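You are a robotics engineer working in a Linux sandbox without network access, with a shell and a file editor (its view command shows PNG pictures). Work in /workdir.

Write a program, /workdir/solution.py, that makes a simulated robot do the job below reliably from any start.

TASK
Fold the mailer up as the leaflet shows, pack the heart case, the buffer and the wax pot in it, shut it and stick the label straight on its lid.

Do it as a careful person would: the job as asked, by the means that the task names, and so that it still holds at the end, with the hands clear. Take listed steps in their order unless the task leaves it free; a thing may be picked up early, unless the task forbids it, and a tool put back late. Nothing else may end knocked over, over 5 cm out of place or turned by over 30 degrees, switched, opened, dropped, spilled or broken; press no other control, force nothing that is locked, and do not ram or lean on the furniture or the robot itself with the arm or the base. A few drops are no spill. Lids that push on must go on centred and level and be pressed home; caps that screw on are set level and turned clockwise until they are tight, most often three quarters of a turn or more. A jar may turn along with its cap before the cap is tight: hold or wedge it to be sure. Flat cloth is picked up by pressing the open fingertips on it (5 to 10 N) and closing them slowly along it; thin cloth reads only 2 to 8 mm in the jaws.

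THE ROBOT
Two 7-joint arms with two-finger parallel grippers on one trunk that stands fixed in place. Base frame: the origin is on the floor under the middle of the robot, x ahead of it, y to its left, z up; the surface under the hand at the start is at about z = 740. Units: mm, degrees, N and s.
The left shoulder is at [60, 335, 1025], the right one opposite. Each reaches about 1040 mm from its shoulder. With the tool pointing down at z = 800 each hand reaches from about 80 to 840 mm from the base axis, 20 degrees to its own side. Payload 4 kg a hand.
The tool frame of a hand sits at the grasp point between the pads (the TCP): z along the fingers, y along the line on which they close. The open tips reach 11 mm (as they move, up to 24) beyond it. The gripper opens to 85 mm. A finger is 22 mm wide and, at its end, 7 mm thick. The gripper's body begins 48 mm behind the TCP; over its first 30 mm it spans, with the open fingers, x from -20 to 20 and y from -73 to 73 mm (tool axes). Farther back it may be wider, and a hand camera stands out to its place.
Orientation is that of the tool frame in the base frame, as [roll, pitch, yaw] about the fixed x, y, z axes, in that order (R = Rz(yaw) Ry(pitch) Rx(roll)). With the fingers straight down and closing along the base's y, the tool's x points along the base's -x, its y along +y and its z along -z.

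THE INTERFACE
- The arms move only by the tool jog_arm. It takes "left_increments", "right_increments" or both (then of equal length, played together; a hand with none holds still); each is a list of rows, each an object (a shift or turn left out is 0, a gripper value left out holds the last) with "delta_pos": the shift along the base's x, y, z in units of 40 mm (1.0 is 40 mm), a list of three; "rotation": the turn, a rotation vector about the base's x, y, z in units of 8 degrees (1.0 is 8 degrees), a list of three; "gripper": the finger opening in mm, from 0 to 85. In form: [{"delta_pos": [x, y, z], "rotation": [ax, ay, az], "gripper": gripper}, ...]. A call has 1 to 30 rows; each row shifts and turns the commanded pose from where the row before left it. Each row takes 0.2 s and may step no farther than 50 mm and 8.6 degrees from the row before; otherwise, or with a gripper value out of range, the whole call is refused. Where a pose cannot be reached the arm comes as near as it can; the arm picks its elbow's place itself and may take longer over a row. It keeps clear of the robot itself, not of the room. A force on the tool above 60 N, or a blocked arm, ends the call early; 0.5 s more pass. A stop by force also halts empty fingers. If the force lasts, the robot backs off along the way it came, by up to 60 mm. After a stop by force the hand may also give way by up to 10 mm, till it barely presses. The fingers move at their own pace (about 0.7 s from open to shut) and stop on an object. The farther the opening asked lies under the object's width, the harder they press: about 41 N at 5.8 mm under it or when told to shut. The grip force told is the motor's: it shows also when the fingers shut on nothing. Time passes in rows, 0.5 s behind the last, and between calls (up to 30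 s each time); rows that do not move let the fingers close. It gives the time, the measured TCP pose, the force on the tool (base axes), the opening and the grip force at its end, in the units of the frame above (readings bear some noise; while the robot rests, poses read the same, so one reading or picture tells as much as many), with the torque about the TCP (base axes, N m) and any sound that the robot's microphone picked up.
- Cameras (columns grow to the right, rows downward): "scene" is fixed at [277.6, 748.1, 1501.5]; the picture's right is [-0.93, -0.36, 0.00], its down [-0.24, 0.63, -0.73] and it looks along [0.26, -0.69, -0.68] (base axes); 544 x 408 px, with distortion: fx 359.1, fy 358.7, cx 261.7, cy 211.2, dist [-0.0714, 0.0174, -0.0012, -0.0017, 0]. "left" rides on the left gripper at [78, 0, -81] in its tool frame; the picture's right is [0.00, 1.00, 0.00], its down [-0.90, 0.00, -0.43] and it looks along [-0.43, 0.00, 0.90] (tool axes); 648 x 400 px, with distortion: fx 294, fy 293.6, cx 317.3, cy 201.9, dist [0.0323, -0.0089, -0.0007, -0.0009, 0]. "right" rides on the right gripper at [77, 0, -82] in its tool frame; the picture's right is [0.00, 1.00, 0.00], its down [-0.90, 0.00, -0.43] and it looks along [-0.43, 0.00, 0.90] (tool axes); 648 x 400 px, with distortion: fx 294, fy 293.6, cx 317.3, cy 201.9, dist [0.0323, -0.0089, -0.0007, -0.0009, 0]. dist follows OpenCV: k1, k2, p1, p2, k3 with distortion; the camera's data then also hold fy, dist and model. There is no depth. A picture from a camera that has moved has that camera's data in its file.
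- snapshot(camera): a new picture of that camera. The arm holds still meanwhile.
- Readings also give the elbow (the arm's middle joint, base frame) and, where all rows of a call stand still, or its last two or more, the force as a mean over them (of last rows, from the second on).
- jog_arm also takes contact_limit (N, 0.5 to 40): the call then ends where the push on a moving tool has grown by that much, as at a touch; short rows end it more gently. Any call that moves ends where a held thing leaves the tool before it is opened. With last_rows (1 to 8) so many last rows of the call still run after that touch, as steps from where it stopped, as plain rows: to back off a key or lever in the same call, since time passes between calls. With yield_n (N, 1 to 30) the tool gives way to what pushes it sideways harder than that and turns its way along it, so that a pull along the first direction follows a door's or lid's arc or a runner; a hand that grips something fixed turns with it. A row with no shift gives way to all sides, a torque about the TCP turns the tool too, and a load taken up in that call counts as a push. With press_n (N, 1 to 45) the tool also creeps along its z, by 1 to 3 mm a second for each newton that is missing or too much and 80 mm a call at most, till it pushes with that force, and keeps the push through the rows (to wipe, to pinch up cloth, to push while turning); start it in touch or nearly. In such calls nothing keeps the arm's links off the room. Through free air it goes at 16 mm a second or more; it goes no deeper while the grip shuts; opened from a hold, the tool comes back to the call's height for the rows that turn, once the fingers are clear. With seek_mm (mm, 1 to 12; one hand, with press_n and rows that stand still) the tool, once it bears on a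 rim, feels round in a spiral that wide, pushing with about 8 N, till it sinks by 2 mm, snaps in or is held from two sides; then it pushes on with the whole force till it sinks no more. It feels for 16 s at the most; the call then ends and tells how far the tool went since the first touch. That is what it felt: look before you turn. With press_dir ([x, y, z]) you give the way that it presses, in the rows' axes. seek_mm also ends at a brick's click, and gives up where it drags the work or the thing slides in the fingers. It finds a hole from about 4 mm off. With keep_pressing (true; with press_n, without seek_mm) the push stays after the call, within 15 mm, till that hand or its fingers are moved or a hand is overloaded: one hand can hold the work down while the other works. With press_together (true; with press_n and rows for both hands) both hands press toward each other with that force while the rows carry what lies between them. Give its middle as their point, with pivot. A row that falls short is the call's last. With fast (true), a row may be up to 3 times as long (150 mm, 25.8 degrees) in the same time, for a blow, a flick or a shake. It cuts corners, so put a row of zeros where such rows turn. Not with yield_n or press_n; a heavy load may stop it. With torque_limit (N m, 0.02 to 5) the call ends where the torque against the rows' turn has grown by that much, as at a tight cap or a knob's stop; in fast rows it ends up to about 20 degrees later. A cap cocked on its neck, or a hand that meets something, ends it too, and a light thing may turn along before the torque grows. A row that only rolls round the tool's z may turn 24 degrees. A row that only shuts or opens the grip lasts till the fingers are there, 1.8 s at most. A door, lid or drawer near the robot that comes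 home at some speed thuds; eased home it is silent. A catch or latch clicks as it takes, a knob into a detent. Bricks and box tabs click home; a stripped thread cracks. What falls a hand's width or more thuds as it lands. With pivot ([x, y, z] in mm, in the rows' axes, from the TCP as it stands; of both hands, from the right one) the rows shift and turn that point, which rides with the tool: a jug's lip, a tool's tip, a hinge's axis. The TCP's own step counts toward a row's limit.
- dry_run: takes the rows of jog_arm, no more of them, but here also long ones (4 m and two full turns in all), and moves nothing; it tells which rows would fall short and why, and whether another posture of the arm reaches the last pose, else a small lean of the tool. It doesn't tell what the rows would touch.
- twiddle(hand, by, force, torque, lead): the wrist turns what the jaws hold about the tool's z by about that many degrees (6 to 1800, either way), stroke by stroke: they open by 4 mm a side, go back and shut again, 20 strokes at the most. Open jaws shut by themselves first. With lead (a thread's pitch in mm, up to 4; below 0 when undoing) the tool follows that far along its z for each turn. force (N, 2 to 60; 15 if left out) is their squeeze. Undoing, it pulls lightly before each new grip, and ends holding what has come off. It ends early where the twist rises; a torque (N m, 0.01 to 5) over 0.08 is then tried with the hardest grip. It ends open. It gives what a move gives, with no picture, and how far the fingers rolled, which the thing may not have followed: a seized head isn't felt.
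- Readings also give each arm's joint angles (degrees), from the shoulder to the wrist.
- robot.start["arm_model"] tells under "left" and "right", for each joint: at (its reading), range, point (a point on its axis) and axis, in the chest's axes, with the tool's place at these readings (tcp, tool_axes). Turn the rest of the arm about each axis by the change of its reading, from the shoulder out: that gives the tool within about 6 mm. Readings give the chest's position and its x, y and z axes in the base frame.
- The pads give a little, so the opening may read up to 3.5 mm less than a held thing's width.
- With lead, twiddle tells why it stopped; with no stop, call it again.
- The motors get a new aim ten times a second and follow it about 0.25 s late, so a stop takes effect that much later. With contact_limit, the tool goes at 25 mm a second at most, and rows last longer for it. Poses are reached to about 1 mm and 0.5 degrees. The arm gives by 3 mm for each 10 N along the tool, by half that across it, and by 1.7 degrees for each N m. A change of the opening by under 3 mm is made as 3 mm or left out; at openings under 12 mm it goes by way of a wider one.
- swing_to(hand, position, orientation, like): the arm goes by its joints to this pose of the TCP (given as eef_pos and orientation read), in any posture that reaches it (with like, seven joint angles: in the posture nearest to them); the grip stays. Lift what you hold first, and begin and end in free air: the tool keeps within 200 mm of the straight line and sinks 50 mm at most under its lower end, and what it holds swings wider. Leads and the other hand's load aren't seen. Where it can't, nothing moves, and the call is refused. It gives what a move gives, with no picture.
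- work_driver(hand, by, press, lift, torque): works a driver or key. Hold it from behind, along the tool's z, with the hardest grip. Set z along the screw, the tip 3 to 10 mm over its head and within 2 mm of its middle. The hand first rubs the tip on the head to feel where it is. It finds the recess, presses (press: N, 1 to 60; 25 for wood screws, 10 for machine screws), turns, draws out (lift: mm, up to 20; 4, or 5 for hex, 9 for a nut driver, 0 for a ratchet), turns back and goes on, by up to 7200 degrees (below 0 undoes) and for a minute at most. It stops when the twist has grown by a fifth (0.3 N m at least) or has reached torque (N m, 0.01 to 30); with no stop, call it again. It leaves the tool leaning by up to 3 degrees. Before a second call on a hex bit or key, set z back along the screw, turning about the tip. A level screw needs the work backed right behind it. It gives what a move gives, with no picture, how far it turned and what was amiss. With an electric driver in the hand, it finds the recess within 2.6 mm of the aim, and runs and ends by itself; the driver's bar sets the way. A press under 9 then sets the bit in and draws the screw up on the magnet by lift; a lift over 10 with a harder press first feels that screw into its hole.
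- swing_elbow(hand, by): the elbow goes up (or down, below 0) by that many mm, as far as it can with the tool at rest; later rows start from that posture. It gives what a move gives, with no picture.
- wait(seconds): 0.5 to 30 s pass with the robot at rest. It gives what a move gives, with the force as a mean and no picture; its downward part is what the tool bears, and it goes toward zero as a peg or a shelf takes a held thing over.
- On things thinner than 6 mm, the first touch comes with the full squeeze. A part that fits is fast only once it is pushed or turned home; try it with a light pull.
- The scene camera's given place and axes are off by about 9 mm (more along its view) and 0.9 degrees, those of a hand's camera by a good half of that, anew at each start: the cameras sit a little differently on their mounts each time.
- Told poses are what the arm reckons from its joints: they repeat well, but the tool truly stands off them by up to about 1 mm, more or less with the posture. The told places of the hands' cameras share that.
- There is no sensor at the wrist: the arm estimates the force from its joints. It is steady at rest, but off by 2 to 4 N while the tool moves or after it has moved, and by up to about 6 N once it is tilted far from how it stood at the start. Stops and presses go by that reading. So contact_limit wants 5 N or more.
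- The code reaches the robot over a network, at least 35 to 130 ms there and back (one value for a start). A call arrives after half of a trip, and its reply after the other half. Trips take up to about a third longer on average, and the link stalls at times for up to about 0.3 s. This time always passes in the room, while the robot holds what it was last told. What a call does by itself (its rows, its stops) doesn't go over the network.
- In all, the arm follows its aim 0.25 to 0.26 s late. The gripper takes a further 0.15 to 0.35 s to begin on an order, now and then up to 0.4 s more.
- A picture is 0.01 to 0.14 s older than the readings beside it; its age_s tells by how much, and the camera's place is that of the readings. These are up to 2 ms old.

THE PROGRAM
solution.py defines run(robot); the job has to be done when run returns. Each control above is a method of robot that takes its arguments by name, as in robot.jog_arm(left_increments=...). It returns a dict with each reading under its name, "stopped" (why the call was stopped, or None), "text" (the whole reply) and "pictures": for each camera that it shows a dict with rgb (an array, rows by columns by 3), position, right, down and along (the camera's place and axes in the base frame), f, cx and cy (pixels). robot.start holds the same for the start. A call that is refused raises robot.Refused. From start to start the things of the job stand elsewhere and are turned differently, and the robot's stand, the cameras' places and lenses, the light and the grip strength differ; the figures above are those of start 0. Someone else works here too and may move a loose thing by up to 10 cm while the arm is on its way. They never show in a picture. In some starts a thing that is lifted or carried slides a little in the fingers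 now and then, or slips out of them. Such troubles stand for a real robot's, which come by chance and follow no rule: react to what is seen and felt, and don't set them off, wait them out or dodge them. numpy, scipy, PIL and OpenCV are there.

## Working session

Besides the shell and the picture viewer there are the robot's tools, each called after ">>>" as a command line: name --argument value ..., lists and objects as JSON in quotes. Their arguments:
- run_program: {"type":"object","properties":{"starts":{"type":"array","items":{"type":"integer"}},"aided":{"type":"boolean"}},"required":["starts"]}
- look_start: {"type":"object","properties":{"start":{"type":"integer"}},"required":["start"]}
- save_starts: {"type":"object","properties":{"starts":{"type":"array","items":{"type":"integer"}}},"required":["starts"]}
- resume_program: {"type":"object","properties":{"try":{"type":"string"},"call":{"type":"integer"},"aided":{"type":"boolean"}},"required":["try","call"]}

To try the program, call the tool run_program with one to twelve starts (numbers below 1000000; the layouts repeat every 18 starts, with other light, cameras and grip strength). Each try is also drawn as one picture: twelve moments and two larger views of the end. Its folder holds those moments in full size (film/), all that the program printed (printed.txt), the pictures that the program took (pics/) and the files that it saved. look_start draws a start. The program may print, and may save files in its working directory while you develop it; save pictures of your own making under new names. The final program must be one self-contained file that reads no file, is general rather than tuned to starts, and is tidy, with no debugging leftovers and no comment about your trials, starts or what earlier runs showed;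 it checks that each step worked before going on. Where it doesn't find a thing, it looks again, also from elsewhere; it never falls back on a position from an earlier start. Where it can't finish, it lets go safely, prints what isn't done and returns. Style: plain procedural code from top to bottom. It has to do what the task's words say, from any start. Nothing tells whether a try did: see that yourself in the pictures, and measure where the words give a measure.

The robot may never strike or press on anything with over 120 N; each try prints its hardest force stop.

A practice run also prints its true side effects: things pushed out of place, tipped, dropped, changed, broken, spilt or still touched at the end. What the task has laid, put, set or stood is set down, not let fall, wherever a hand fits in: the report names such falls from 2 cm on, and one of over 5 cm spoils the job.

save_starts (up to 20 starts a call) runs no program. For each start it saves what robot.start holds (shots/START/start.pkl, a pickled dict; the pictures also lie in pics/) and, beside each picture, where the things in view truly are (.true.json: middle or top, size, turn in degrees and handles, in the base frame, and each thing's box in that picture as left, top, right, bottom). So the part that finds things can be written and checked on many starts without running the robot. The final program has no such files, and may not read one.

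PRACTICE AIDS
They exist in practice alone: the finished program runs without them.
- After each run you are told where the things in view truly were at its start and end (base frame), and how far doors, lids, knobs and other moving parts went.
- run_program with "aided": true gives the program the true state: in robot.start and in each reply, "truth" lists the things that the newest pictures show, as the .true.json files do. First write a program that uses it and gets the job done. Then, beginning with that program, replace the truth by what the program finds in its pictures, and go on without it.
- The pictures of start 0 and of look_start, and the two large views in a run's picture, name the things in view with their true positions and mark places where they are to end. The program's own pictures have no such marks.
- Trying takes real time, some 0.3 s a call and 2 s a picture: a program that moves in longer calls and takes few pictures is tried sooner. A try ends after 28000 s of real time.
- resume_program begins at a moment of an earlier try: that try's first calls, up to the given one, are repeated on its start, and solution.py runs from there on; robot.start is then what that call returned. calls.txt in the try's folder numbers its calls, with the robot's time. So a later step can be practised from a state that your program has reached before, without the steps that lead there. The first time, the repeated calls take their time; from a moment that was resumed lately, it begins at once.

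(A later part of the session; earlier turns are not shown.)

>>> run_program --starts '[10,14,17,2]' --aided true

```text
start 10: the program ran to its end; ended at 192 s after 100 calls; force stops 0; side effects: pk box right side is still touched; pk box right inner is still touched; pk box left side is still touched; pk box left inner is still touched; picture: runs/069_start10/film.png
truly, at the start (base frame, mm): mailer middle [537.0, -95.0, 741.0], turned -98.0 degrees; heart case middle [672.0, 281.0, 748.0], turned -176.0 degrees; mailer inside top [541.0, -96.0, 743.0], turned -98.0 degrees; buffer middle [710.0, 83.0, 748.0], turned -168.0 degrees; wax pot middle [555.0, 263.0, 748.0], turned 35.0 degrees; label middle [731.0, -433.0, 815.0], turned -106.0 degrees; mailer left inner wall middle [567.0, 120.0, 741.0], turned to 0.0 degrees (shut 90.0, open 0.0); mailer right wall top middle [512.0, -270.0, 741.0], turned to 0.0 degrees (shut 90.0, open 0.0); mailer right outer wall middle [518.0, -230.0, 741.0], turned to -0.0 degrees (shut 90.0, open 0.0); mailer right inner wall middle [507.0, -310.0, 741.0], turned to 0.0 degrees (shut 90.0, open 0.0); mailer right front ear middle [426.0, -202.0, 741.0], turned to -0.0 degrees (shut 90.0, open 0.0); mailer left wall top middle [561.0, 80.0, 741.0], turned to 0.0 degrees (shut 90.0, open 0.0); mailer left front ear middle [459.0, 38.0, 741.0], turned to -0.0 degrees (shut 90.0, open 0.0); mailer right back ear middle [614.0, -229.0, 741.0], turned to 0.0 degrees (shut 90.0, open 0.0); mailer left outer wall middle [556.0, 40.0, 741.0], turned to -0.0 degrees (shut 90.0, open 0.0); mailer front wall middle [441.0, -82.0, 741.0], turned to -0.0 degrees (shut 90.0, open 0.0)
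truly, at the end (base frame, mm): mailer middle [489.0, -48.0, 741.0], turned -86.0 degrees; heart case middle [672.0, 281.0, 748.0], turned -176.0 degrees; mailer inside top [493.0, -48.0, 743.0], turned -86.0 degrees; buffer middle [698.0, 180.0, 748.0], turned -160.0 degrees; wax pot middle [555.0, 263.0, 748.0], turned 35.0 degrees; label middle [731.0, -433.0, 815.0], turned -106.0 degrees; mailer right wall top middle [495.0, -142.0, 817.0], turned to 85.5 degrees (shut 90.0, open 0.0); mailer left wall top middle [482.0, 47.0, 816.0], turned to 93.4 degrees (shut 90.0, open 0.0); mailer right inner wall middle [495.0, -139.0, 780.0], turned to 94.9 degrees (shut 90.0, open 0.0); mailer right outer wall middle [496.0, -146.0, 779.0], turned to 90.0 degrees (shut 90.0, open 0.0); mailer left outer wall middle [481.0, 50.0, 779.0], turned to 90.0 degrees (shut 90.0, open 0.0); mailer left inner wall middle [482.0, 44.0, 779.0], turned to 87.0 degrees (shut 90.0, open 0.0); mailer right front ear middle [463.0, -145.0, 778.0], turned to 89.6 degrees (shut 90.0, open 0.0); mailer right back ear middle [528.0, -140.0, 778.0], turned to 89.6 degrees (shut 90.0, open 0.0); mailer left back ear middle [514.0, 49.0, 778.0], turned to 89.6 degrees (shut 90.0, open 0.0); mailer right lid wing middle [557.0, -158.0, 874.0], turned to 0.3 degrees (shut 90.0, open 0.0)
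truly, parts that move: mailer left inner wall turns from 90 (shut) to 0 (open) degrees: 0 at the start, 0 to 100.4 on the way, 87 at the end; mailer right wall top turns from 90 (shut) to 0 (open) degrees: 0 at the start, -0.2 to 87.1 on the way, 85.5 at the end; mailer right outer wall turns from 90 (shut) to 0 (open) degrees: -0 at the start, -0 to 90.4 on the way, 90 at the end; mailer right inner wall turns from 90 (shut) to 0 (open) degrees: 0 at the start, 0 to 113.4 on the way, 94.9 at the end; mailer right front ear turns from 90 (shut) to 0 (open) degrees: -0 at the start, -31 to 151.7 on the way, 89.6 at the end; mailer left wall top turns from 90 (shut) to 0 (open) degrees: 0 at the start, 0 to 98.7 on the way, 93.4 at the end; mailer left front ear turns from 90 (shut) to 0 (open) degrees: -0 at the start, -31 to 153.9 on the way, 89.6 at the end; mailer right back ear turns from 90 (shut) to 0 (open) degrees: 0 at the start, -1 to 159.8 on the way, 89.6 at the end
Stopped, because the tabs of the left wall have not clicked home. Not done: fold the mailer, pack it, shut it, label it.

start 14: the program ran to its end; ended at 237 s after 122 calls; force stops 0; side effects: pk box right side is still touched; pk box right inner is still touched; pk box left side is still touched; pk box left inner is still touched; picture: runs/069_start14/film.png
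truly, at the start (base frame, mm): mailer middle [467.0, 4.0, 741.0], turned -124.0 degrees; heart case middle [407.0, 350.0, 748.0], turned -125.0 degrees; mailer inside top [470.0, 2.0, 743.0], turned -124.0 degrees; buffer middle [324.0, 171.0, 748.0], turned -177.0 degrees; wax pot middle [527.0, 344.0, 748.0], turned 81.0 degrees; label middle [370.0, -426.0, 815.0], turned -90.0 degrees; mailer right back ear middle [479.0, -150.0, 741.0], turned to 0.0 degrees (shut 90.0, open 0.0); mailer right lid wing middle [563.0, -197.0, 741.0], turned to 0.0 degrees (shut 90.0, open 0.0); mailer back wall middle [548.0, -49.0, 741.0], turned to -0.0 degrees (shut 90.0, open 0.0); mailer lid middle [627.0, -102.0, 741.0], turned to -0.0 degrees (shut 90.0, open 0.0); mailer right outer wall middle [392.0, -109.0, 741.0], turned to -0.0 degrees (shut 90.0, open 0.0); mailer right wall top middle [369.0, -143.0, 741.0], turned to 0.0 degrees (shut 90.0, open 0.0); mailer left inner wall middle [587.0, 185.0, 741.0], turned to 0.0 degrees (shut 90.0, open 0.0); mailer right inner wall middle [347.0, -177.0, 741.0], turned to 0.0 degrees (shut 90.0, open 0.0); mailer left wall top middle [565.0, 151.0, 741.0], turned to 0.0 degrees (shut 90.0, open 0.0); mailer tuck flap middle [703.0, -152.0, 741.0], turned to -0.0 degrees (shut 90.0, open 0.0)
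truly, at the end (base frame, mm): mailer middle [451.0, 109.0, 742.0], turned -86.0 degrees; heart case middle [421.0, 447.0, 748.0], turned -114.0 degrees; mailer inside top [455.0, 110.0, 743.0], turned -86.0 degrees; buffer middle [334.0, 506.0, 748.0], turned -113.0 degrees; wax pot middle [527.0, 416.0, 748.0], turned 89.0 degrees; label middle [370.0, -426.0, 815.0], turned -90.0 degrees; mailer right wall top middle [458.0, 15.0, 817.0], turned to 80.2 degrees (shut 90.0, open 0.0); mailer left wall top middle [444.0, 204.0, 816.0], turned to 93.2 degrees (shut 90.0, open 0.0); mailer right inner wall middle [458.0, 18.0, 781.0], turned to 100.1 degrees (shut 90.0, open 0.0); mailer right outer wall middle [458.0, 11.0, 779.0], turned to 89.9 degrees (shut 90.0, open 0.0); mailer left outer wall middle [444.0, 208.0, 779.0], turned to 89.7 degrees (shut 90.0, open 0.0); mailer left inner wall middle [445.0, 201.0, 779.0], turned to 87.1 degrees (shut 90.0, open 0.0); mailer right front ear middle [425.0, 12.0, 778.0], turned to 89.6 degrees (shut 90.0, open 0.0); mailer right back ear middle [490.0, 17.0, 778.0], turned to 89.6 degrees (shut 90.0, open 0.0); mailer left back ear middle [477.0, 206.0, 778.0], turned to 89.5 degrees (shut 90.0, open 0.0); mailer right lid wing middle [519.0, -1.0, 874.0], turned to -0.5 degrees (shut 90.0, open 0.0)
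truly, parts that move: mailer right back ear turns from 90 (shut) to 0 (open) degrees: 0 at the start, -1 to 158.5 on the way, 89.6 at the end; mailer right lid wing turns from 90 (shut) to 0 (open) degrees: 0 at the start, -0.5 to 1.3 on the way, -0.5 at the end; mailer back wall turns from 90 (shut) to 0 (open) degrees: -0 at the start, -0 to 89.8 on the way, 89.6 at the end; mailer lid turns from 90 (shut) to 0 (open) degrees: -0 at the start, -0.1 to -0 on the way, -0.1 at the end; mailer right outer wall turns from 90 (shut) to 0 (open) degrees: -0 at the start, -0 to 90.3 on the way, 89.9 at the end; mailer right wall top turns from 90 (shut) to 0 (open) degrees: 0 at the start, -0.1 to 80.7 on the way, 80.2 at the end; mailer left inner wall turns from 90 (shut) to 0 (open) degrees: 0 at the start, 0 to 110.5 on the way, 87.1 at the end; mailer right inner wall turns from 90 (shut) to 0 (open) degrees: 0 at the start, 0 to 111 on the way, 100.1 at the end
Stopped, because the tabs of the left wall have not clicked home. Not done: fold the mailer, pack it, shut it, label it.

start 17: the program ran to its end; ended at 480 s after 232 calls; force stops 2, the hardest at 60 N; side effects: none; picture: runs/069_start17/film.png
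truly, at the start (base frame, mm): mailer middle [481.0, 145.0, 741.0], turned -110.0 degrees; heart case middle [584.0, 468.0, 748.0], turned 149.0 degrees; mailer inside top [485.0, 144.0, 743.0], turned -110.0 degrees; buffer middle [711.0, 368.0, 748.0], turned 37.0 degrees; wax pot middle [467.0, 424.0, 748.0], turned -141.0 degrees; label middle [668.0, -149.0, 815.0], turned -114.0 degrees; mailer right wall top middle [422.0, -21.0, 741.0], turned to 0.0 degrees (shut 90.0, open 0.0); mailer right outer wall middle [436.0, 17.0, 741.0], turned to -0.0 degrees (shut 90.0, open 0.0); mailer right inner wall middle [408.0, -59.0, 741.0], turned to 0.0 degrees (shut 90.0, open 0.0); mailer right front ear middle [351.0, 63.0, 741.0], turned to -0.0 degrees (shut 90.0, open 0.0); mailer right back ear middle [530.0, -1.0, 741.0], turned to 0.0 degrees (shut 90.0, open 0.0); mailer front wall middle [390.0, 178.0, 741.0], turned to -0.0 degrees (shut 90.0, open 0.0); mailer left inner wall middle [554.0, 350.0, 741.0], turned to 0.0 degrees (shut 90.0, open 0.0); mailer left front ear middle [432.0, 292.0, 741.0], turned to -0.0 degrees (shut 90.0, open 0.0); mailer back wall middle [572.0, 113.0, 741.0], turned to -0.0 degrees (shut 90.0, open 0.0); mailer left wall top middle [540.0, 312.0, 741.0], turned to 0.0 degrees (shut 90.0, open 0.0)
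truly, at the end (base frame, mm): mailer middle [462.0, 136.0, 741.0], turned -91.0 degrees; heart case middle [466.0, 109.0, 751.0], turned 0.0 degrees; mailer inside top [466.0, 136.0, 743.0], turned -91.0 degrees; buffer middle [442.0, 172.0, 751.0], turned -91.0 degrees; wax pot middle [495.0, 166.0, 751.0], turned 153.0 degrees; label middle [461.0, 115.0, 816.0], turned -91.0 degrees; mailer lid middle [463.0, 136.0, 814.0], turned to 91.5 degrees (shut 90.0, open 0.0); mailer right wall top middle [461.0, 41.0, 816.0], turned to 94.2 degrees (shut 90.0, open 0.0); mailer left wall top middle [464.0, 231.0, 816.0], turned to 93.1 degrees (shut 90.0, open 0.0); mailer right lid wing middle [463.0, 54.0, 787.0], turned to 99.7 degrees (shut 90.0, open 0.0); mailer left outer wall middle [464.0, 234.0, 779.0], turned to 89.7 degrees (shut 90.0, open 0.0); mailer front wall middle [403.0, 137.0, 779.0], turned to 89.4 degrees (shut 90.0, open 0.0); mailer tuck flap middle [406.0, 137.0, 778.0], turned to 88.2 degrees (shut 90.0, open 0.0); mailer left inner wall middle [464.0, 227.0, 779.0], turned to 86.4 degrees (shut 90.0, open 0.0); mailer right front ear middle [428.0, 41.0, 778.0], turned to 89.5 degrees (shut 90.0, open 0.0); mailer right inner wall middle [461.0, 44.0, 779.0], turned to 85.2 degrees (shut 90.0, open 0.0)
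truly, parts that move: mailer right wall top turns from 90 (shut) to 0 (open) degrees: 0 at the start, -0.1 to 94.8 on the way, 94.2 at the end; mailer right outer wall turns from 90 (shut) to 0 (open) degrees: -0 at the start, -0 to 90.3 on the way, 89.7 at the end; mailer right inner wall turns from 90 (shut) to 0 (open) degrees: 0 at the start, 0 to 111.6 on the way, 85.2 at the end; mailer right front ear turns from 90 (shut) to 0 (open) degrees: -0 at the start, -35.1 to 152 on the way, 89.5 at the end; mailer right back ear turns from 90 (shut) to 0 (open) degrees: 0 at the start, -0.9 to 157.3 on the way, 89.5 at the end; mailer front wall turns from 90 (shut) to 0 (open) degrees: -0 at the start, -0 to 149 on the way, 89.4 at the end; mailer left inner wall turns from 90 (shut) to 0 (open) degrees: 0 at the start, 0 to 111 on the way, 86.4 at the end; mailer left front ear turns from 90 (shut) to 0 (open) degrees: -0 at the start, -35.1 to 156.8 on the way, 89.5 at the end
[  1.65671208 -21.17813462   0.        ]
The mailer is folded, packed, shut and labelled.

start 2: the program ran to its end; ended at 400 s after 196 calls; force stops 0; side effects: pk label is still touched; pk box left roll is still touched; pk box lid is still touched; pk box left dust is still touched; pk label does not stay where it was left; picture: runs/069_start2/film.png
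truly, at the start (base frame, mm): mailer middle [528.0, -87.0, 742.0], turned -125.0 degrees; heart case middle [661.0, 343.0, 748.0], turned -104.0 degrees; mailer inside top [532.0, -90.0, 743.0], turned -125.0 degrees; buffer middle [494.0, 338.0, 748.0], turned 61.0 degrees; wax pot middle [576.0, 238.0, 748.0], turned -113.0 degrees; label middle [596.0, -393.0, 815.0], turned -104.0 degrees; mailer right outer wall middle [451.0, -199.0, 742.0], turned to -0.0 degrees (shut 90.0, open 0.0); mailer right back ear middle [537.0, -241.0, 742.0], turned to -0.0 degrees (shut 90.0, open 0.0); mailer right wall top middle [427.0, -233.0, 741.0], turned to 0.0 degrees (shut 90.0, open 0.0); mailer back wall middle [608.0, -142.0, 742.0], turned to 0.0 degrees (shut 90.0, open 0.0); mailer right inner wall middle [404.0, -266.0, 741.0], turned to 0.0 degrees (shut 90.0, open 0.0); mailer right front ear middle [381.0, -133.0, 742.0], turned to -0.0 degrees (shut 90.0, open 0.0); mailer right lid wing middle [620.0, -291.0, 741.0], turned to -0.0 degrees (shut 90.0, open 0.0); mailer front wall middle [449.0, -32.0, 742.0], turned to -0.0 degrees (shut 90.0, open 0.0); mailer lid middle [686.0, -197.0, 742.0], turned to -0.0 degrees (shut 90.0, open 0.0); mailer left front ear middle [519.0, 67.0, 741.0], turned to 0.0 degrees (shut 90.0, open 0.0)
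truly, at the end (base frame, mm): mailer middle [489.0, 12.0, 742.0], turned -93.0 degrees; heart case middle [491.0, -12.0, 751.0], turned 178.0 degrees; mailer inside top [493.0, 12.0, 743.0], turned -93.0 degrees; buffer middle [469.0, 61.0, 751.0], turned -93.0 degrees; wax pot middle [518.0, 58.0, 752.0], turned -130.0 degrees; label middle [500.0, 4.0, 845.0], turned -93.0 degrees; mailer left wall top middle [493.0, 107.0, 816.0], turned to 94.9 degrees (shut 90.0, open 0.0); mailer left lid wing middle [493.0, 73.0, 829.0], turned to 156.1 degrees (shut 90.0, open 0.0); mailer left outer wall middle [494.0, 110.0, 779.0], turned to 89.5 degrees (shut 90.0, open 0.0); mailer left inner wall middle [493.0, 103.0, 779.0], turned to 84.6 degrees (shut 90.0, open 0.0); mailer lid middle [494.0, 12.0, 840.0], turned to 65.7 degrees (shut 90.0, open 0.0); mailer tuck flap middle [414.0, 16.0, 844.0], turned to 57.3 degrees (shut 90.0, open 0.0); mailer left front ear middle [461.0, 108.0, 778.0], turned to 89.5 degrees (shut 90.0, open 0.0); mailer front wall middle [429.0, 15.0, 779.0], turned to 89.4 degrees (shut 90.0, open 0.0); mailer back wall middle [547.0, 9.0, 779.0], turned to 90.4 degrees (shut 90.0, open 0.0); mailer right lid wing middle [479.0, -70.0, 814.0], turned to 99.8 degrees (shut 90.0, open 0.0)
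truly, parts that move: mailer right outer wall turns from 90 (shut) to 0 (open) degrees: -0 at the start, -0 to 90.4 on the way, 89.6 at the end; mailer right back ear turns from 90 (shut) to 0 (open) degrees: -0 at the start, -0.9 to 159.1 on the way, 90 at the end; mailer right wall top turns from 90 (shut) to 0 (open) degrees: 0 at the start, -0.1 to 88.3 on the way, 88.3 at the end; mailer back wall turns from 90 (shut) to 0 (open) degrees: 0 at the start, -0.2 to 91 on the way, 90.4 at the end; mailer right inner wall turns from 90 (shut) to 0 (open) degrees: 0 at the start, 0 to 118.6 on the way, 91.2 at the end; mailer right front ear turns from 90 (shut) to 0 (open) degrees: -0 at the start, -28.5 to 152.3 on the way, 89.5 at the end; mailer right lid wing turns from 90 (shut) to 0 (open) degrees: -0 at the start, -0.4 to 172 on the way, 99.8 at the end; mailer front wall turns from 90 (shut) to 0 (open) degrees: -0 at the start, -0 to 147.4 on the way, 89.4 at the end
Stopped, because the right hand did not get to its place. Not done: label it.
```

```bash
cd /workdir; ls; ls src dev runs | head -150; wc -l src/*.py
```

```text
dev
pics
runs
shots
solution.py
src
start0
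dev:
b.sh
base.py
build.py
cam.py
e1.py
e2.py
e3.py
ed.py
f1.py
f2.py
g1.py
g2.py
g3.py
g4.py
g5.py
g6.py
g7.py
g8.py
g9.py
geo.py
kin.py
last.sh
layouts.py
leaf.py
lg.sh
lib0.py
lib1.py
lib2.py
lz.py
m1.py
mk.py
mock.py
mont.py
p1.py
p2.py
pr.sh
s1.py
s10.py
s11.py
s12.py
s2.py
s3.py
s4.py
s5.py
s6.py
s7.py
s8.py
s9.py
t1.py
t2.py
tail.py
vis.py
w1.py
w2.py
w3.py

runs:
002_start0
003_start0
004_start0
005_start0
006_start0
007_start0
008_start0
009_start0
010_start0
011_start0
012_start0
013_start0
013_start11
013_start2
013_start5
014_start0
015_start0
016_start0
017_start0
018_start0
019_start0
020_start0
021_start0
022_start0
023_start0
024_start0
025_start0
026_start0
027_start0
028_start0
029_start0
030_start0
031_start0
032_start0
033_start0
034_start0
035_start0
036_start0
037_start0
038_start0
039_start0
040_start0
041_start0
042_start0
043_start0
044_start0
045_start0
046_start0
047_start0
048_start0
049_start0
050_start0
051_start0
052_start0
053_start0
054_start0
055_start0
056_start0
057_start0
058_start0
059_start0
060_start0
061_start0
062_start0
063_start0
064_start0
065_start0
066_start0
067_start0
067_start11
067_start12
067_start14
067_start17
067_start2
067_start5
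067_start9
068_start0
068_start10
069_start10
069_start14
069_start17
069_start2

src:
10_motion.py
15_shapes.py
20_vision.py
22_find.py
25_survey.py
30_fold.py
35_plan.py
40_pack.py
  200 src/10_motion.py
   40 src/15_shapes.py
  119 src/20_vision.py
   98 src/22_find.py
   72 src/25_survey.py
  181 src/30_fold.py
  144 src/35_plan.py
  127 src/40_pack.py
  105 src/50_shut.py
   75 src/60_label.py
   14 src/90_run.py
 1175 total
```

```bash
cd /workdir; cat src/10_motion.py src/15_shapes.py src/20_vision.py
```

```text
"""Fold the mailer as its leaflet shows, pack three things in it, shut it and label it.

A frame is (x, y, angle) on the table.  In the mailer's frame the origin lies under the middle
of its floor, u points to the lid, v to the left and w up.  A pose is (TCP, rotation, opening),
given in the current frame.  Units are mm and degrees.
"""
import re
from types import SimpleNamespace

import cv2
import numpy as np
from scipy.optimize import least_squares
from scipy.spatial import KDTree
from scipy.spatial.transform import Rotation

TABLE = 740.0
BASE = (0.0, 0.0, 0.0)
HANDS = ("left", "right")
HAND = {1: "left", -1: "right"}
SHOULDER = {"left": (60, 335, 1025), "right": (60, -335, 1025)}
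DOWN = Rotation.from_matrix(np.diag([-1.0, 1.0, -1.0]))

S = SimpleNamespace()  # robot, reading, aim of each hand, frame, camera mounts


class Trouble(Exception):
    """A step has not worked."""


# ---------------------------------------------------------------- poses

def cos(angle):
    return np.cos(np.radians(angle))


def sin(angle):
    return np.sin(np.radians(angle))


def rx(angle):
    return Rotation.from_euler("x", angle, degrees=True)


def ry(angle):
    return Rotation.from_euler("y", angle, degrees=True)


def rz(angle):
    return Rotation.from_euler("z", angle, degrees=True)


def lean(tilt, azimuth=0, roll=0, side=1):
    """A hand leaning out to its own side; the azimuth swings it towards the lid."""
    return rz(-azimuth * side) * rx(-tilt * side) * rz(roll * side)


def at(u, v, w, turn=None, g=0, y=0):
    """The pose that puts the fingertips (or a point y across them) at (u, v, w)."""
    rotation = DOWN if turn is None else turn * DOWN
    reach = np.sqrt(57 ** 2 - (g / 2 - 6) ** 2) - 32.7
    return np.array([u, v, w]) - rotation.apply([0, y, reach]), rotation, g


def jaws(pose, g):
    return pose[0], pose[1], g


def shifted(pose, shift):
    return pose[0] + shift, pose[1], pose[2]


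def backed(pose, distance):
    return shifted(pose, pose[1].apply([0, 0, -distance]))


def turned(pose, pivot, turn):
    return pivot + turn.apply(pose[0] - pivot), turn * pose[1], pose[2]


def to_base(pose, frame):
    return shifted(turned(pose, np.zeros(3), rz(frame[2])), (frame[0], frame[1], TABLE))


def to_frame(pose, frame):
    return turned(shifted(pose, (-frame[0], -frame[1], -TABLE)), np.zeros(3), rz(-frame[2]))


def placed(points, frame):
    """Points of a frame in base coordinates."""
    return rz(frame[2]).apply(points) + (frame[0], frame[1], TABLE)


def local(points, frame):
    """Base points in the coordinates of a frame."""
    return rz(-frame[2]).apply(np.subtract(points, (frame[0], frame[1], TABLE)))


# ---------------------------------------------------------------- motion

def aim(hand):
    """The commanded pose of a hand in the current frame."""
    return to_frame(S.aim[hand], S.frame)


def opening(hand):
    return S.reading[hand + "_opening"]


def support(hand):
    """The upward force on a hand."""
    return S.reading[hand + "_wrist_force"][2]


def measured(hand, g):
    rotation = Rotation.from_euler("xyz", S.reading[hand + "_orientation"], degrees=True)
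    return np.array(S.reading[hand + "_eef_pos"], float), rotation, g


def difference(start, end):
    return end[0] - start[0], (end[1] * start[1].inv()).as_rotvec(degrees=True)


def subdivide(goals, step, turn):
    """Cut the way from the present aim through the goals into rows for both hands."""
    rows = [S.aim]
    for goal in goals:
        start = rows[-1]
        legs = {hand: difference(start[hand], goal[hand]) for hand in HANDS}
        longest = max(max(np.linalg.norm(d) / step, np.linalg.norm(a) / turn) for d, a in legs.values())
        count = max(1, int(np.ceil(longest - 1e-6)))
        for part in np.arange(1, count + 1) / count:
            rows.append({hand: (start[hand][0] + part * d,
                                Rotation.from_rotvec(part * a, degrees=True) * start[hand][1],
                                goal[hand][2]) for hand, (d, a) in legs.items()})
    return rows[1:]


def increments(hand, rows):
    poses = [S.aim[hand]] + [row[hand] for row in rows]
    steps = [(*difference(a, b), b[2]) for a, b in zip(poses, poses[1:])]
    return [{"delta_pos": (d / 40).tolist(), "rotation": (a / 8).tolist(), "gripper": float(g)}
            for d, a, g in steps]


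def move(left=None, right=None, step=45, turn=8.4, hold=0, loaded=False):
    """Lead one or both hands through poses, then stand still for some rows.

    The robot stops when card slides out of the fingers.  Folding does that on purpose, so the
    way is taken up again, unless the hand is loaded with something that it has to keep.
    """
    paths = {hand: path if isinstance(path, list) else [path]
             for hand, path in zip(HANDS, (left, right)) if path is not None}
    goals = [{**S.aim, **{hand: to_base(path[min(k, len(path) - 1)], S.frame) for hand, path in paths.items()}}
             for k in range(max(map(len, paths.values())))]
    goals += goals[-1:] * hold
    hands, stops = list(paths), 0
    while goals:
        rows = subdivide(goals, step, turn)
        batch, goals = rows[:30], rows[30:]
        S.reading = S.robot.jog_arm(**{hand + "_increments": increments(hand, batch) for hand in hands})
        S.aim = batch[-1]
        S.clicks += S.reading["text"].count("click")
        stopped = S.reading["stopped"]
        if stopped:
            row = min(int(re.search(r"row (\d+)|$", stopped)[1] or 1), len(batch))
            S.aim = {hand: measured(hand, batch[row - 1][hand][2]) for hand in HANDS}
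            hands, stops, goals = HANDS, stops + 1, rows[row - 1:]
            if loaded or stops > 3 or "left the tool" not in stopped:
                raise Trouble(stopped)
    for hand in paths:
        d, a = difference(measured(hand, 0), S.aim[hand])
        if np.linalg.norm(d) > 28 or np.linalg.norm(a) > 7:
            raise Trouble(f"the {hand} hand did not get to its place")


def grip(hand, g):
    move(**{hand: jaws(aim(hand), g)})


def pause(seconds):
    S.reading = S.robot.wait(seconds=seconds)


def swing(hand, pose, like):
    """Go to a pose by the joints, in the posture nearest to the given one."""
    position, rotation, _ = to_base(pose, S.frame)
    S.reading = S.robot.swing_to(hand=hand, position=position.tolist(), like=like,
                                 orientation=rotation.as_euler("xyz", degrees=True).tolist())
    S.aim = {**S.aim, hand: (position, rotation, S.aim[hand][2])}
    if S.reading["stopped"]:
        S.aim = {name: measured(name, S.aim[name][2]) for name in HANDS}
        raise Trouble(S.reading["stopped"])


def begin(robot):
    S.robot, S.reading, S.frame, S.clicks = robot, robot.start, BASE, 0
    S.aim = {hand: measured(hand, min(85, round(opening(hand)))) for hand in HANDS}
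    S.mount = {hand: np.zeros(6) for hand in HANDS}


# ---------------------------------------------------------------- the mailer's shape

CARD = 2.7


def slab(corners, low=0.0, high=CARD):
    return np.array([(u, v, w) for u, v in corners for w in (low, high)], float)


def block(u0, u1, half_width, low=0.0, high=CARD):
    return slab([(u, v) for u in (u0, u1) for v in (-half_width, half_width)], low, high)


def both(solid):
    return [solid, solid * (1, -1, 1)]


def bent(solid, u, w, angle):
    """A solid folded forwards about the crease that runs across the mailer at (u, w)."""
    return (u, 0, w) + ry(-angle).apply(solid - (u, 0, w))


EAR = slab([(61, 95), (61, 149.1), (115.8, 149.1), (129.5, 124.5), (131.5, 95)])
WING = slab([(136, 87), (142, 108), (157.2, 129.5), (184.7, 152.3), (218.3, 152.3), (241.6, 87)])
TUCK = np.vstack(both(slab([(248, 81.6), (300, 81.6), (310.4, 76.1), (316.7, 64.7)])))
OUTER = slab([(-59.9, 94), (59.9, 94), (59.9, 174), (-59.9, 174)])
INNER = slab([(-55.9, 174), (55.9, 174), (52.8, 252.7), (-52.8, 252.7)])
FLOOR = [block(-60, 60, 98), *both(OUTER), *both(INNER)]
FRONT = [block(-133.3, -59, 95), *both(EAR * (-1, 1, 1))]
BACK = [block(59, 133.3, 95), *both(EAR), block(133, 249, 87.2), *both(WING), TUCK]
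BLANK = FLOOR + FRONT + BACK
FRONT_UP = block(-75, -45, 152, 12, 80)
BACK_UP = block(45, 75, 155, 12, 262)
BOX = block(-60.3, 60.3, 99.3, 0, 77.7)
SOLID = {"heart case": block(-45, 45, 28, 15, 16),
         "wax pot": slab([(25 * cos(a), 25 * sin(a)) for a in range(0, 360, 10)], 4, 17),
         "buffer": block(-33, 33, 17.5, 8, 16),
         "label": block(-45.5, 45.5, 50, 75, 75)}


# ---------------------------------------------------------------- pictures

def look(hand):
    """A picture from a hand camera, with a map of how teal each pixel is."""
    picture = dict(S.robot.snapshot(camera=hand)["pictures"][hand], hand=hand)
    return prepared(picture)


def prepared(picture):
    rgb = cv2.GaussianBlur(np.asarray(picture["rgb"], np.float32), (0, 0), 0.7)
    return dict(picture, rgb=rgb, teal=(rgb[..., 1] + rgb[..., 2]) / 2 - rgb[..., 0])


def project(picture, points, mount=None):
    """Pixels of base points; the mount corrects the camera's told place and axes."""
    mount = S.mount[picture["hand"]] if mount is None else mount
    axes = np.array([picture["right"], picture["down"], picture["along"]])
    seen = (points - np.asarray(picture["position"])) @ axes.T - mount[:3]
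    seen = seen @ Rotation.from_rotvec(mount[3:], degrees=True).as_matrix()
    x, y = np.moveaxis(seen[..., :2] / np.maximum(seen[..., 2:], 10), -1, 0)
    k1, k2, p1, p2, k3 = picture["dist"]
    r2 = np.minimum(x * x + y * y, 2.5)
    scale = 1 + k1 * r2 + k2 * r2 ** 2 + k3 * r2 ** 3
    x, y = (x * scale + 2 * p1 * x * y + p2 * (r2 + 2 * x * x),
            y * scale + 2 * p2 * x * y + p1 * (r2 + 2 * y * y))
    return np.stack([picture["f"] * x + picture["cx"], picture["fy"] * y + picture["cy"]], -1)


def sample(image, pixels):
    pixels = np.clip(pixels, -9, 9999).astype(np.float32)
    return cv2.remap(image, pixels[..., 0], pixels[..., 1], cv2.INTER_LINEAR)


def top_view(picture, frame, height, half, pitch):
    """A level square round the frame's origin as seen from above; rows run along u."""
    ticks = np.arange(-half, half + pitch / 2, pitch)
    u, v = np.meshgrid(ticks, ticks, indexing="ij")
    points = placed(np.c_[u.ravel(), v.ravel(), np.full(u.size, height)], frame)
    return sample(picture["rgb"], project(picture, points).reshape(*u.shape, 2))


def is_card(rgb):
    red, green, blue = np.moveaxis(rgb, -1, 0)
    return (np.minimum(green, blue) > 1.4 * red + 10) & (blue > 0.8 * green)


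def outline(picture, solids, others, frame):
    """Points of convex solids that lie on the common outline, and their outward normals."""
    cover = np.zeros(picture["teal"].shape, np.uint8)
    points, normals = [], []
    for index, solid in enumerate(solids + others):
        pixels = np.clip(project(picture, placed(solid, frame)), -3000, 3000)
        hull = cv2.convexHull(pixels.astype(np.float32), returnPoints=False).ravel()
        cv2.fillConvexPoly(cover, np.int32(pixels[hull] * 16), 1, shift=4)
        for a, b in zip(hull, np.roll(hull, -1)) if index < len(solids) else ():
            along = pixels[b] - pixels[a]
            length = np.linalg.norm(along)
            for part in np.arange(4, length - 3, 4) / max(length, 1):
                points.append(solid[a] + part * (solid[b] - solid[a]))
                normals.append(np.array([along[1], -along[0]]) / length)
    points, normals = np.reshape(points, (-1, 3)), np.reshape(normals, (-1, 2))
    pixels = project(picture, placed(points, frame))
    keep = np.all((pixels > 4) & (pixels < np.array(cover.shape[::-1]) - 5), axis=1)
    keep &= ~sample(cover, pixels[:, None] + normals[:, None] * [[2.5], [4], [6]]).any(axis=1)
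    return points[keep], normals[keep]


def card_edges(picture, solids, others, frame, reach):
    """Where the picture shows the card's edge near the outline: points, normals, pixels."""
    points, normals = outline(picture, solids, others, frame)
    if not len(points):
        return points, normals, normals, 0
    pixels = project(picture, placed(points, frame))
    offsets = np.arange(-reach - 4, reach + 4.1, 0.5)
    lines = pixels[:, None] + normals[:, None] * offsets[:, None]
    teal, rgb = sample(picture["teal"], lines), sample(picture["rgb"], lines)
    drop = teal[:, 5:-11] - teal[:, 11:-5]
    outside = rgb[:, 14:-2]
    drop[~is_card(rgb[:, 2:-14]) | is_card(outside) | (outside[..., 0] < 40)] = 0
    best = np.argmax(drop * np.exp(-0.5 * (offsets[8:-8] / reach) ** 2), axis=1)
    slope = np.maximum(-np.diff(teal), 0)[np.arange(len(best))[:, None], best[:, None] + np.arange(4, 12)] ** 2
    shift = offsets[best + 8] + slope @ np.arange(-1.75, 2, 0.5) / (slope.sum(axis=1) + 1e-6)
    found = drop.max(axis=1) > 12
    in_sight = np.sum(found | (rgb[:, len(offsets) // 2].max(axis=1) > 45))
    return points[found], normals[found], (pixels + normals * shift[:, None])[found], in_sight


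def fit_card(pictures, solids, others=(), calibrate=False, reaches=(14, 8, 4, 3)):
    """Fit the mailer's frame (and the camera mounts) to the edges in the pictures.

    Returns the frame, the mounts, and the least share of a picture's outline that agrees.
    """
    frame, mounts, share = S.frame, S.mount, 0.0
    start = np.r_[frame, mounts["left"], mounts["right"]]
    x = start[:15 if calibrate else 3]
    stiffness = np.r_[0.01, 0.01, 0.03, np.tile([0.1, 0.1, 0.1, 1, 1, 1], 2)][:len(x)]

    def unpack(x):
        x = np.r_[x, start[len(x):]]
        return tuple(x[:3]), {"left": x[3:9], "right": x[9:]}

    def misses(x):
        frame, mounts = unpack(x)
        return [np.sum((project(picture, placed(points, frame), mounts[picture["hand"]]) - pixels) * normals, axis=1)
                for picture, (points, normals, pixels, _) in zip(pictures, edges)]

    before = S.mount
    for reach in reaches:
        frame, S.mount = unpack(x)
        edges = [card_edges(picture, solids, list(others), frame, reach) for picture in pictures]
        if min(len(edge[0]) for edge in edges) < 15:
            break
        x = least_squares(lambda x: np.r_[np.concatenate(misses(x)), (x - start[:len(x)]) * stiffness],
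                          x, loss="cauchy", f_scale=reach / 6).x
        share = min(np.sum(abs(miss) < 1.5) / edge[3] for miss, edge in zip(misses(x), edges))
    S.mount = before
    return (*unpack(x), share)
```

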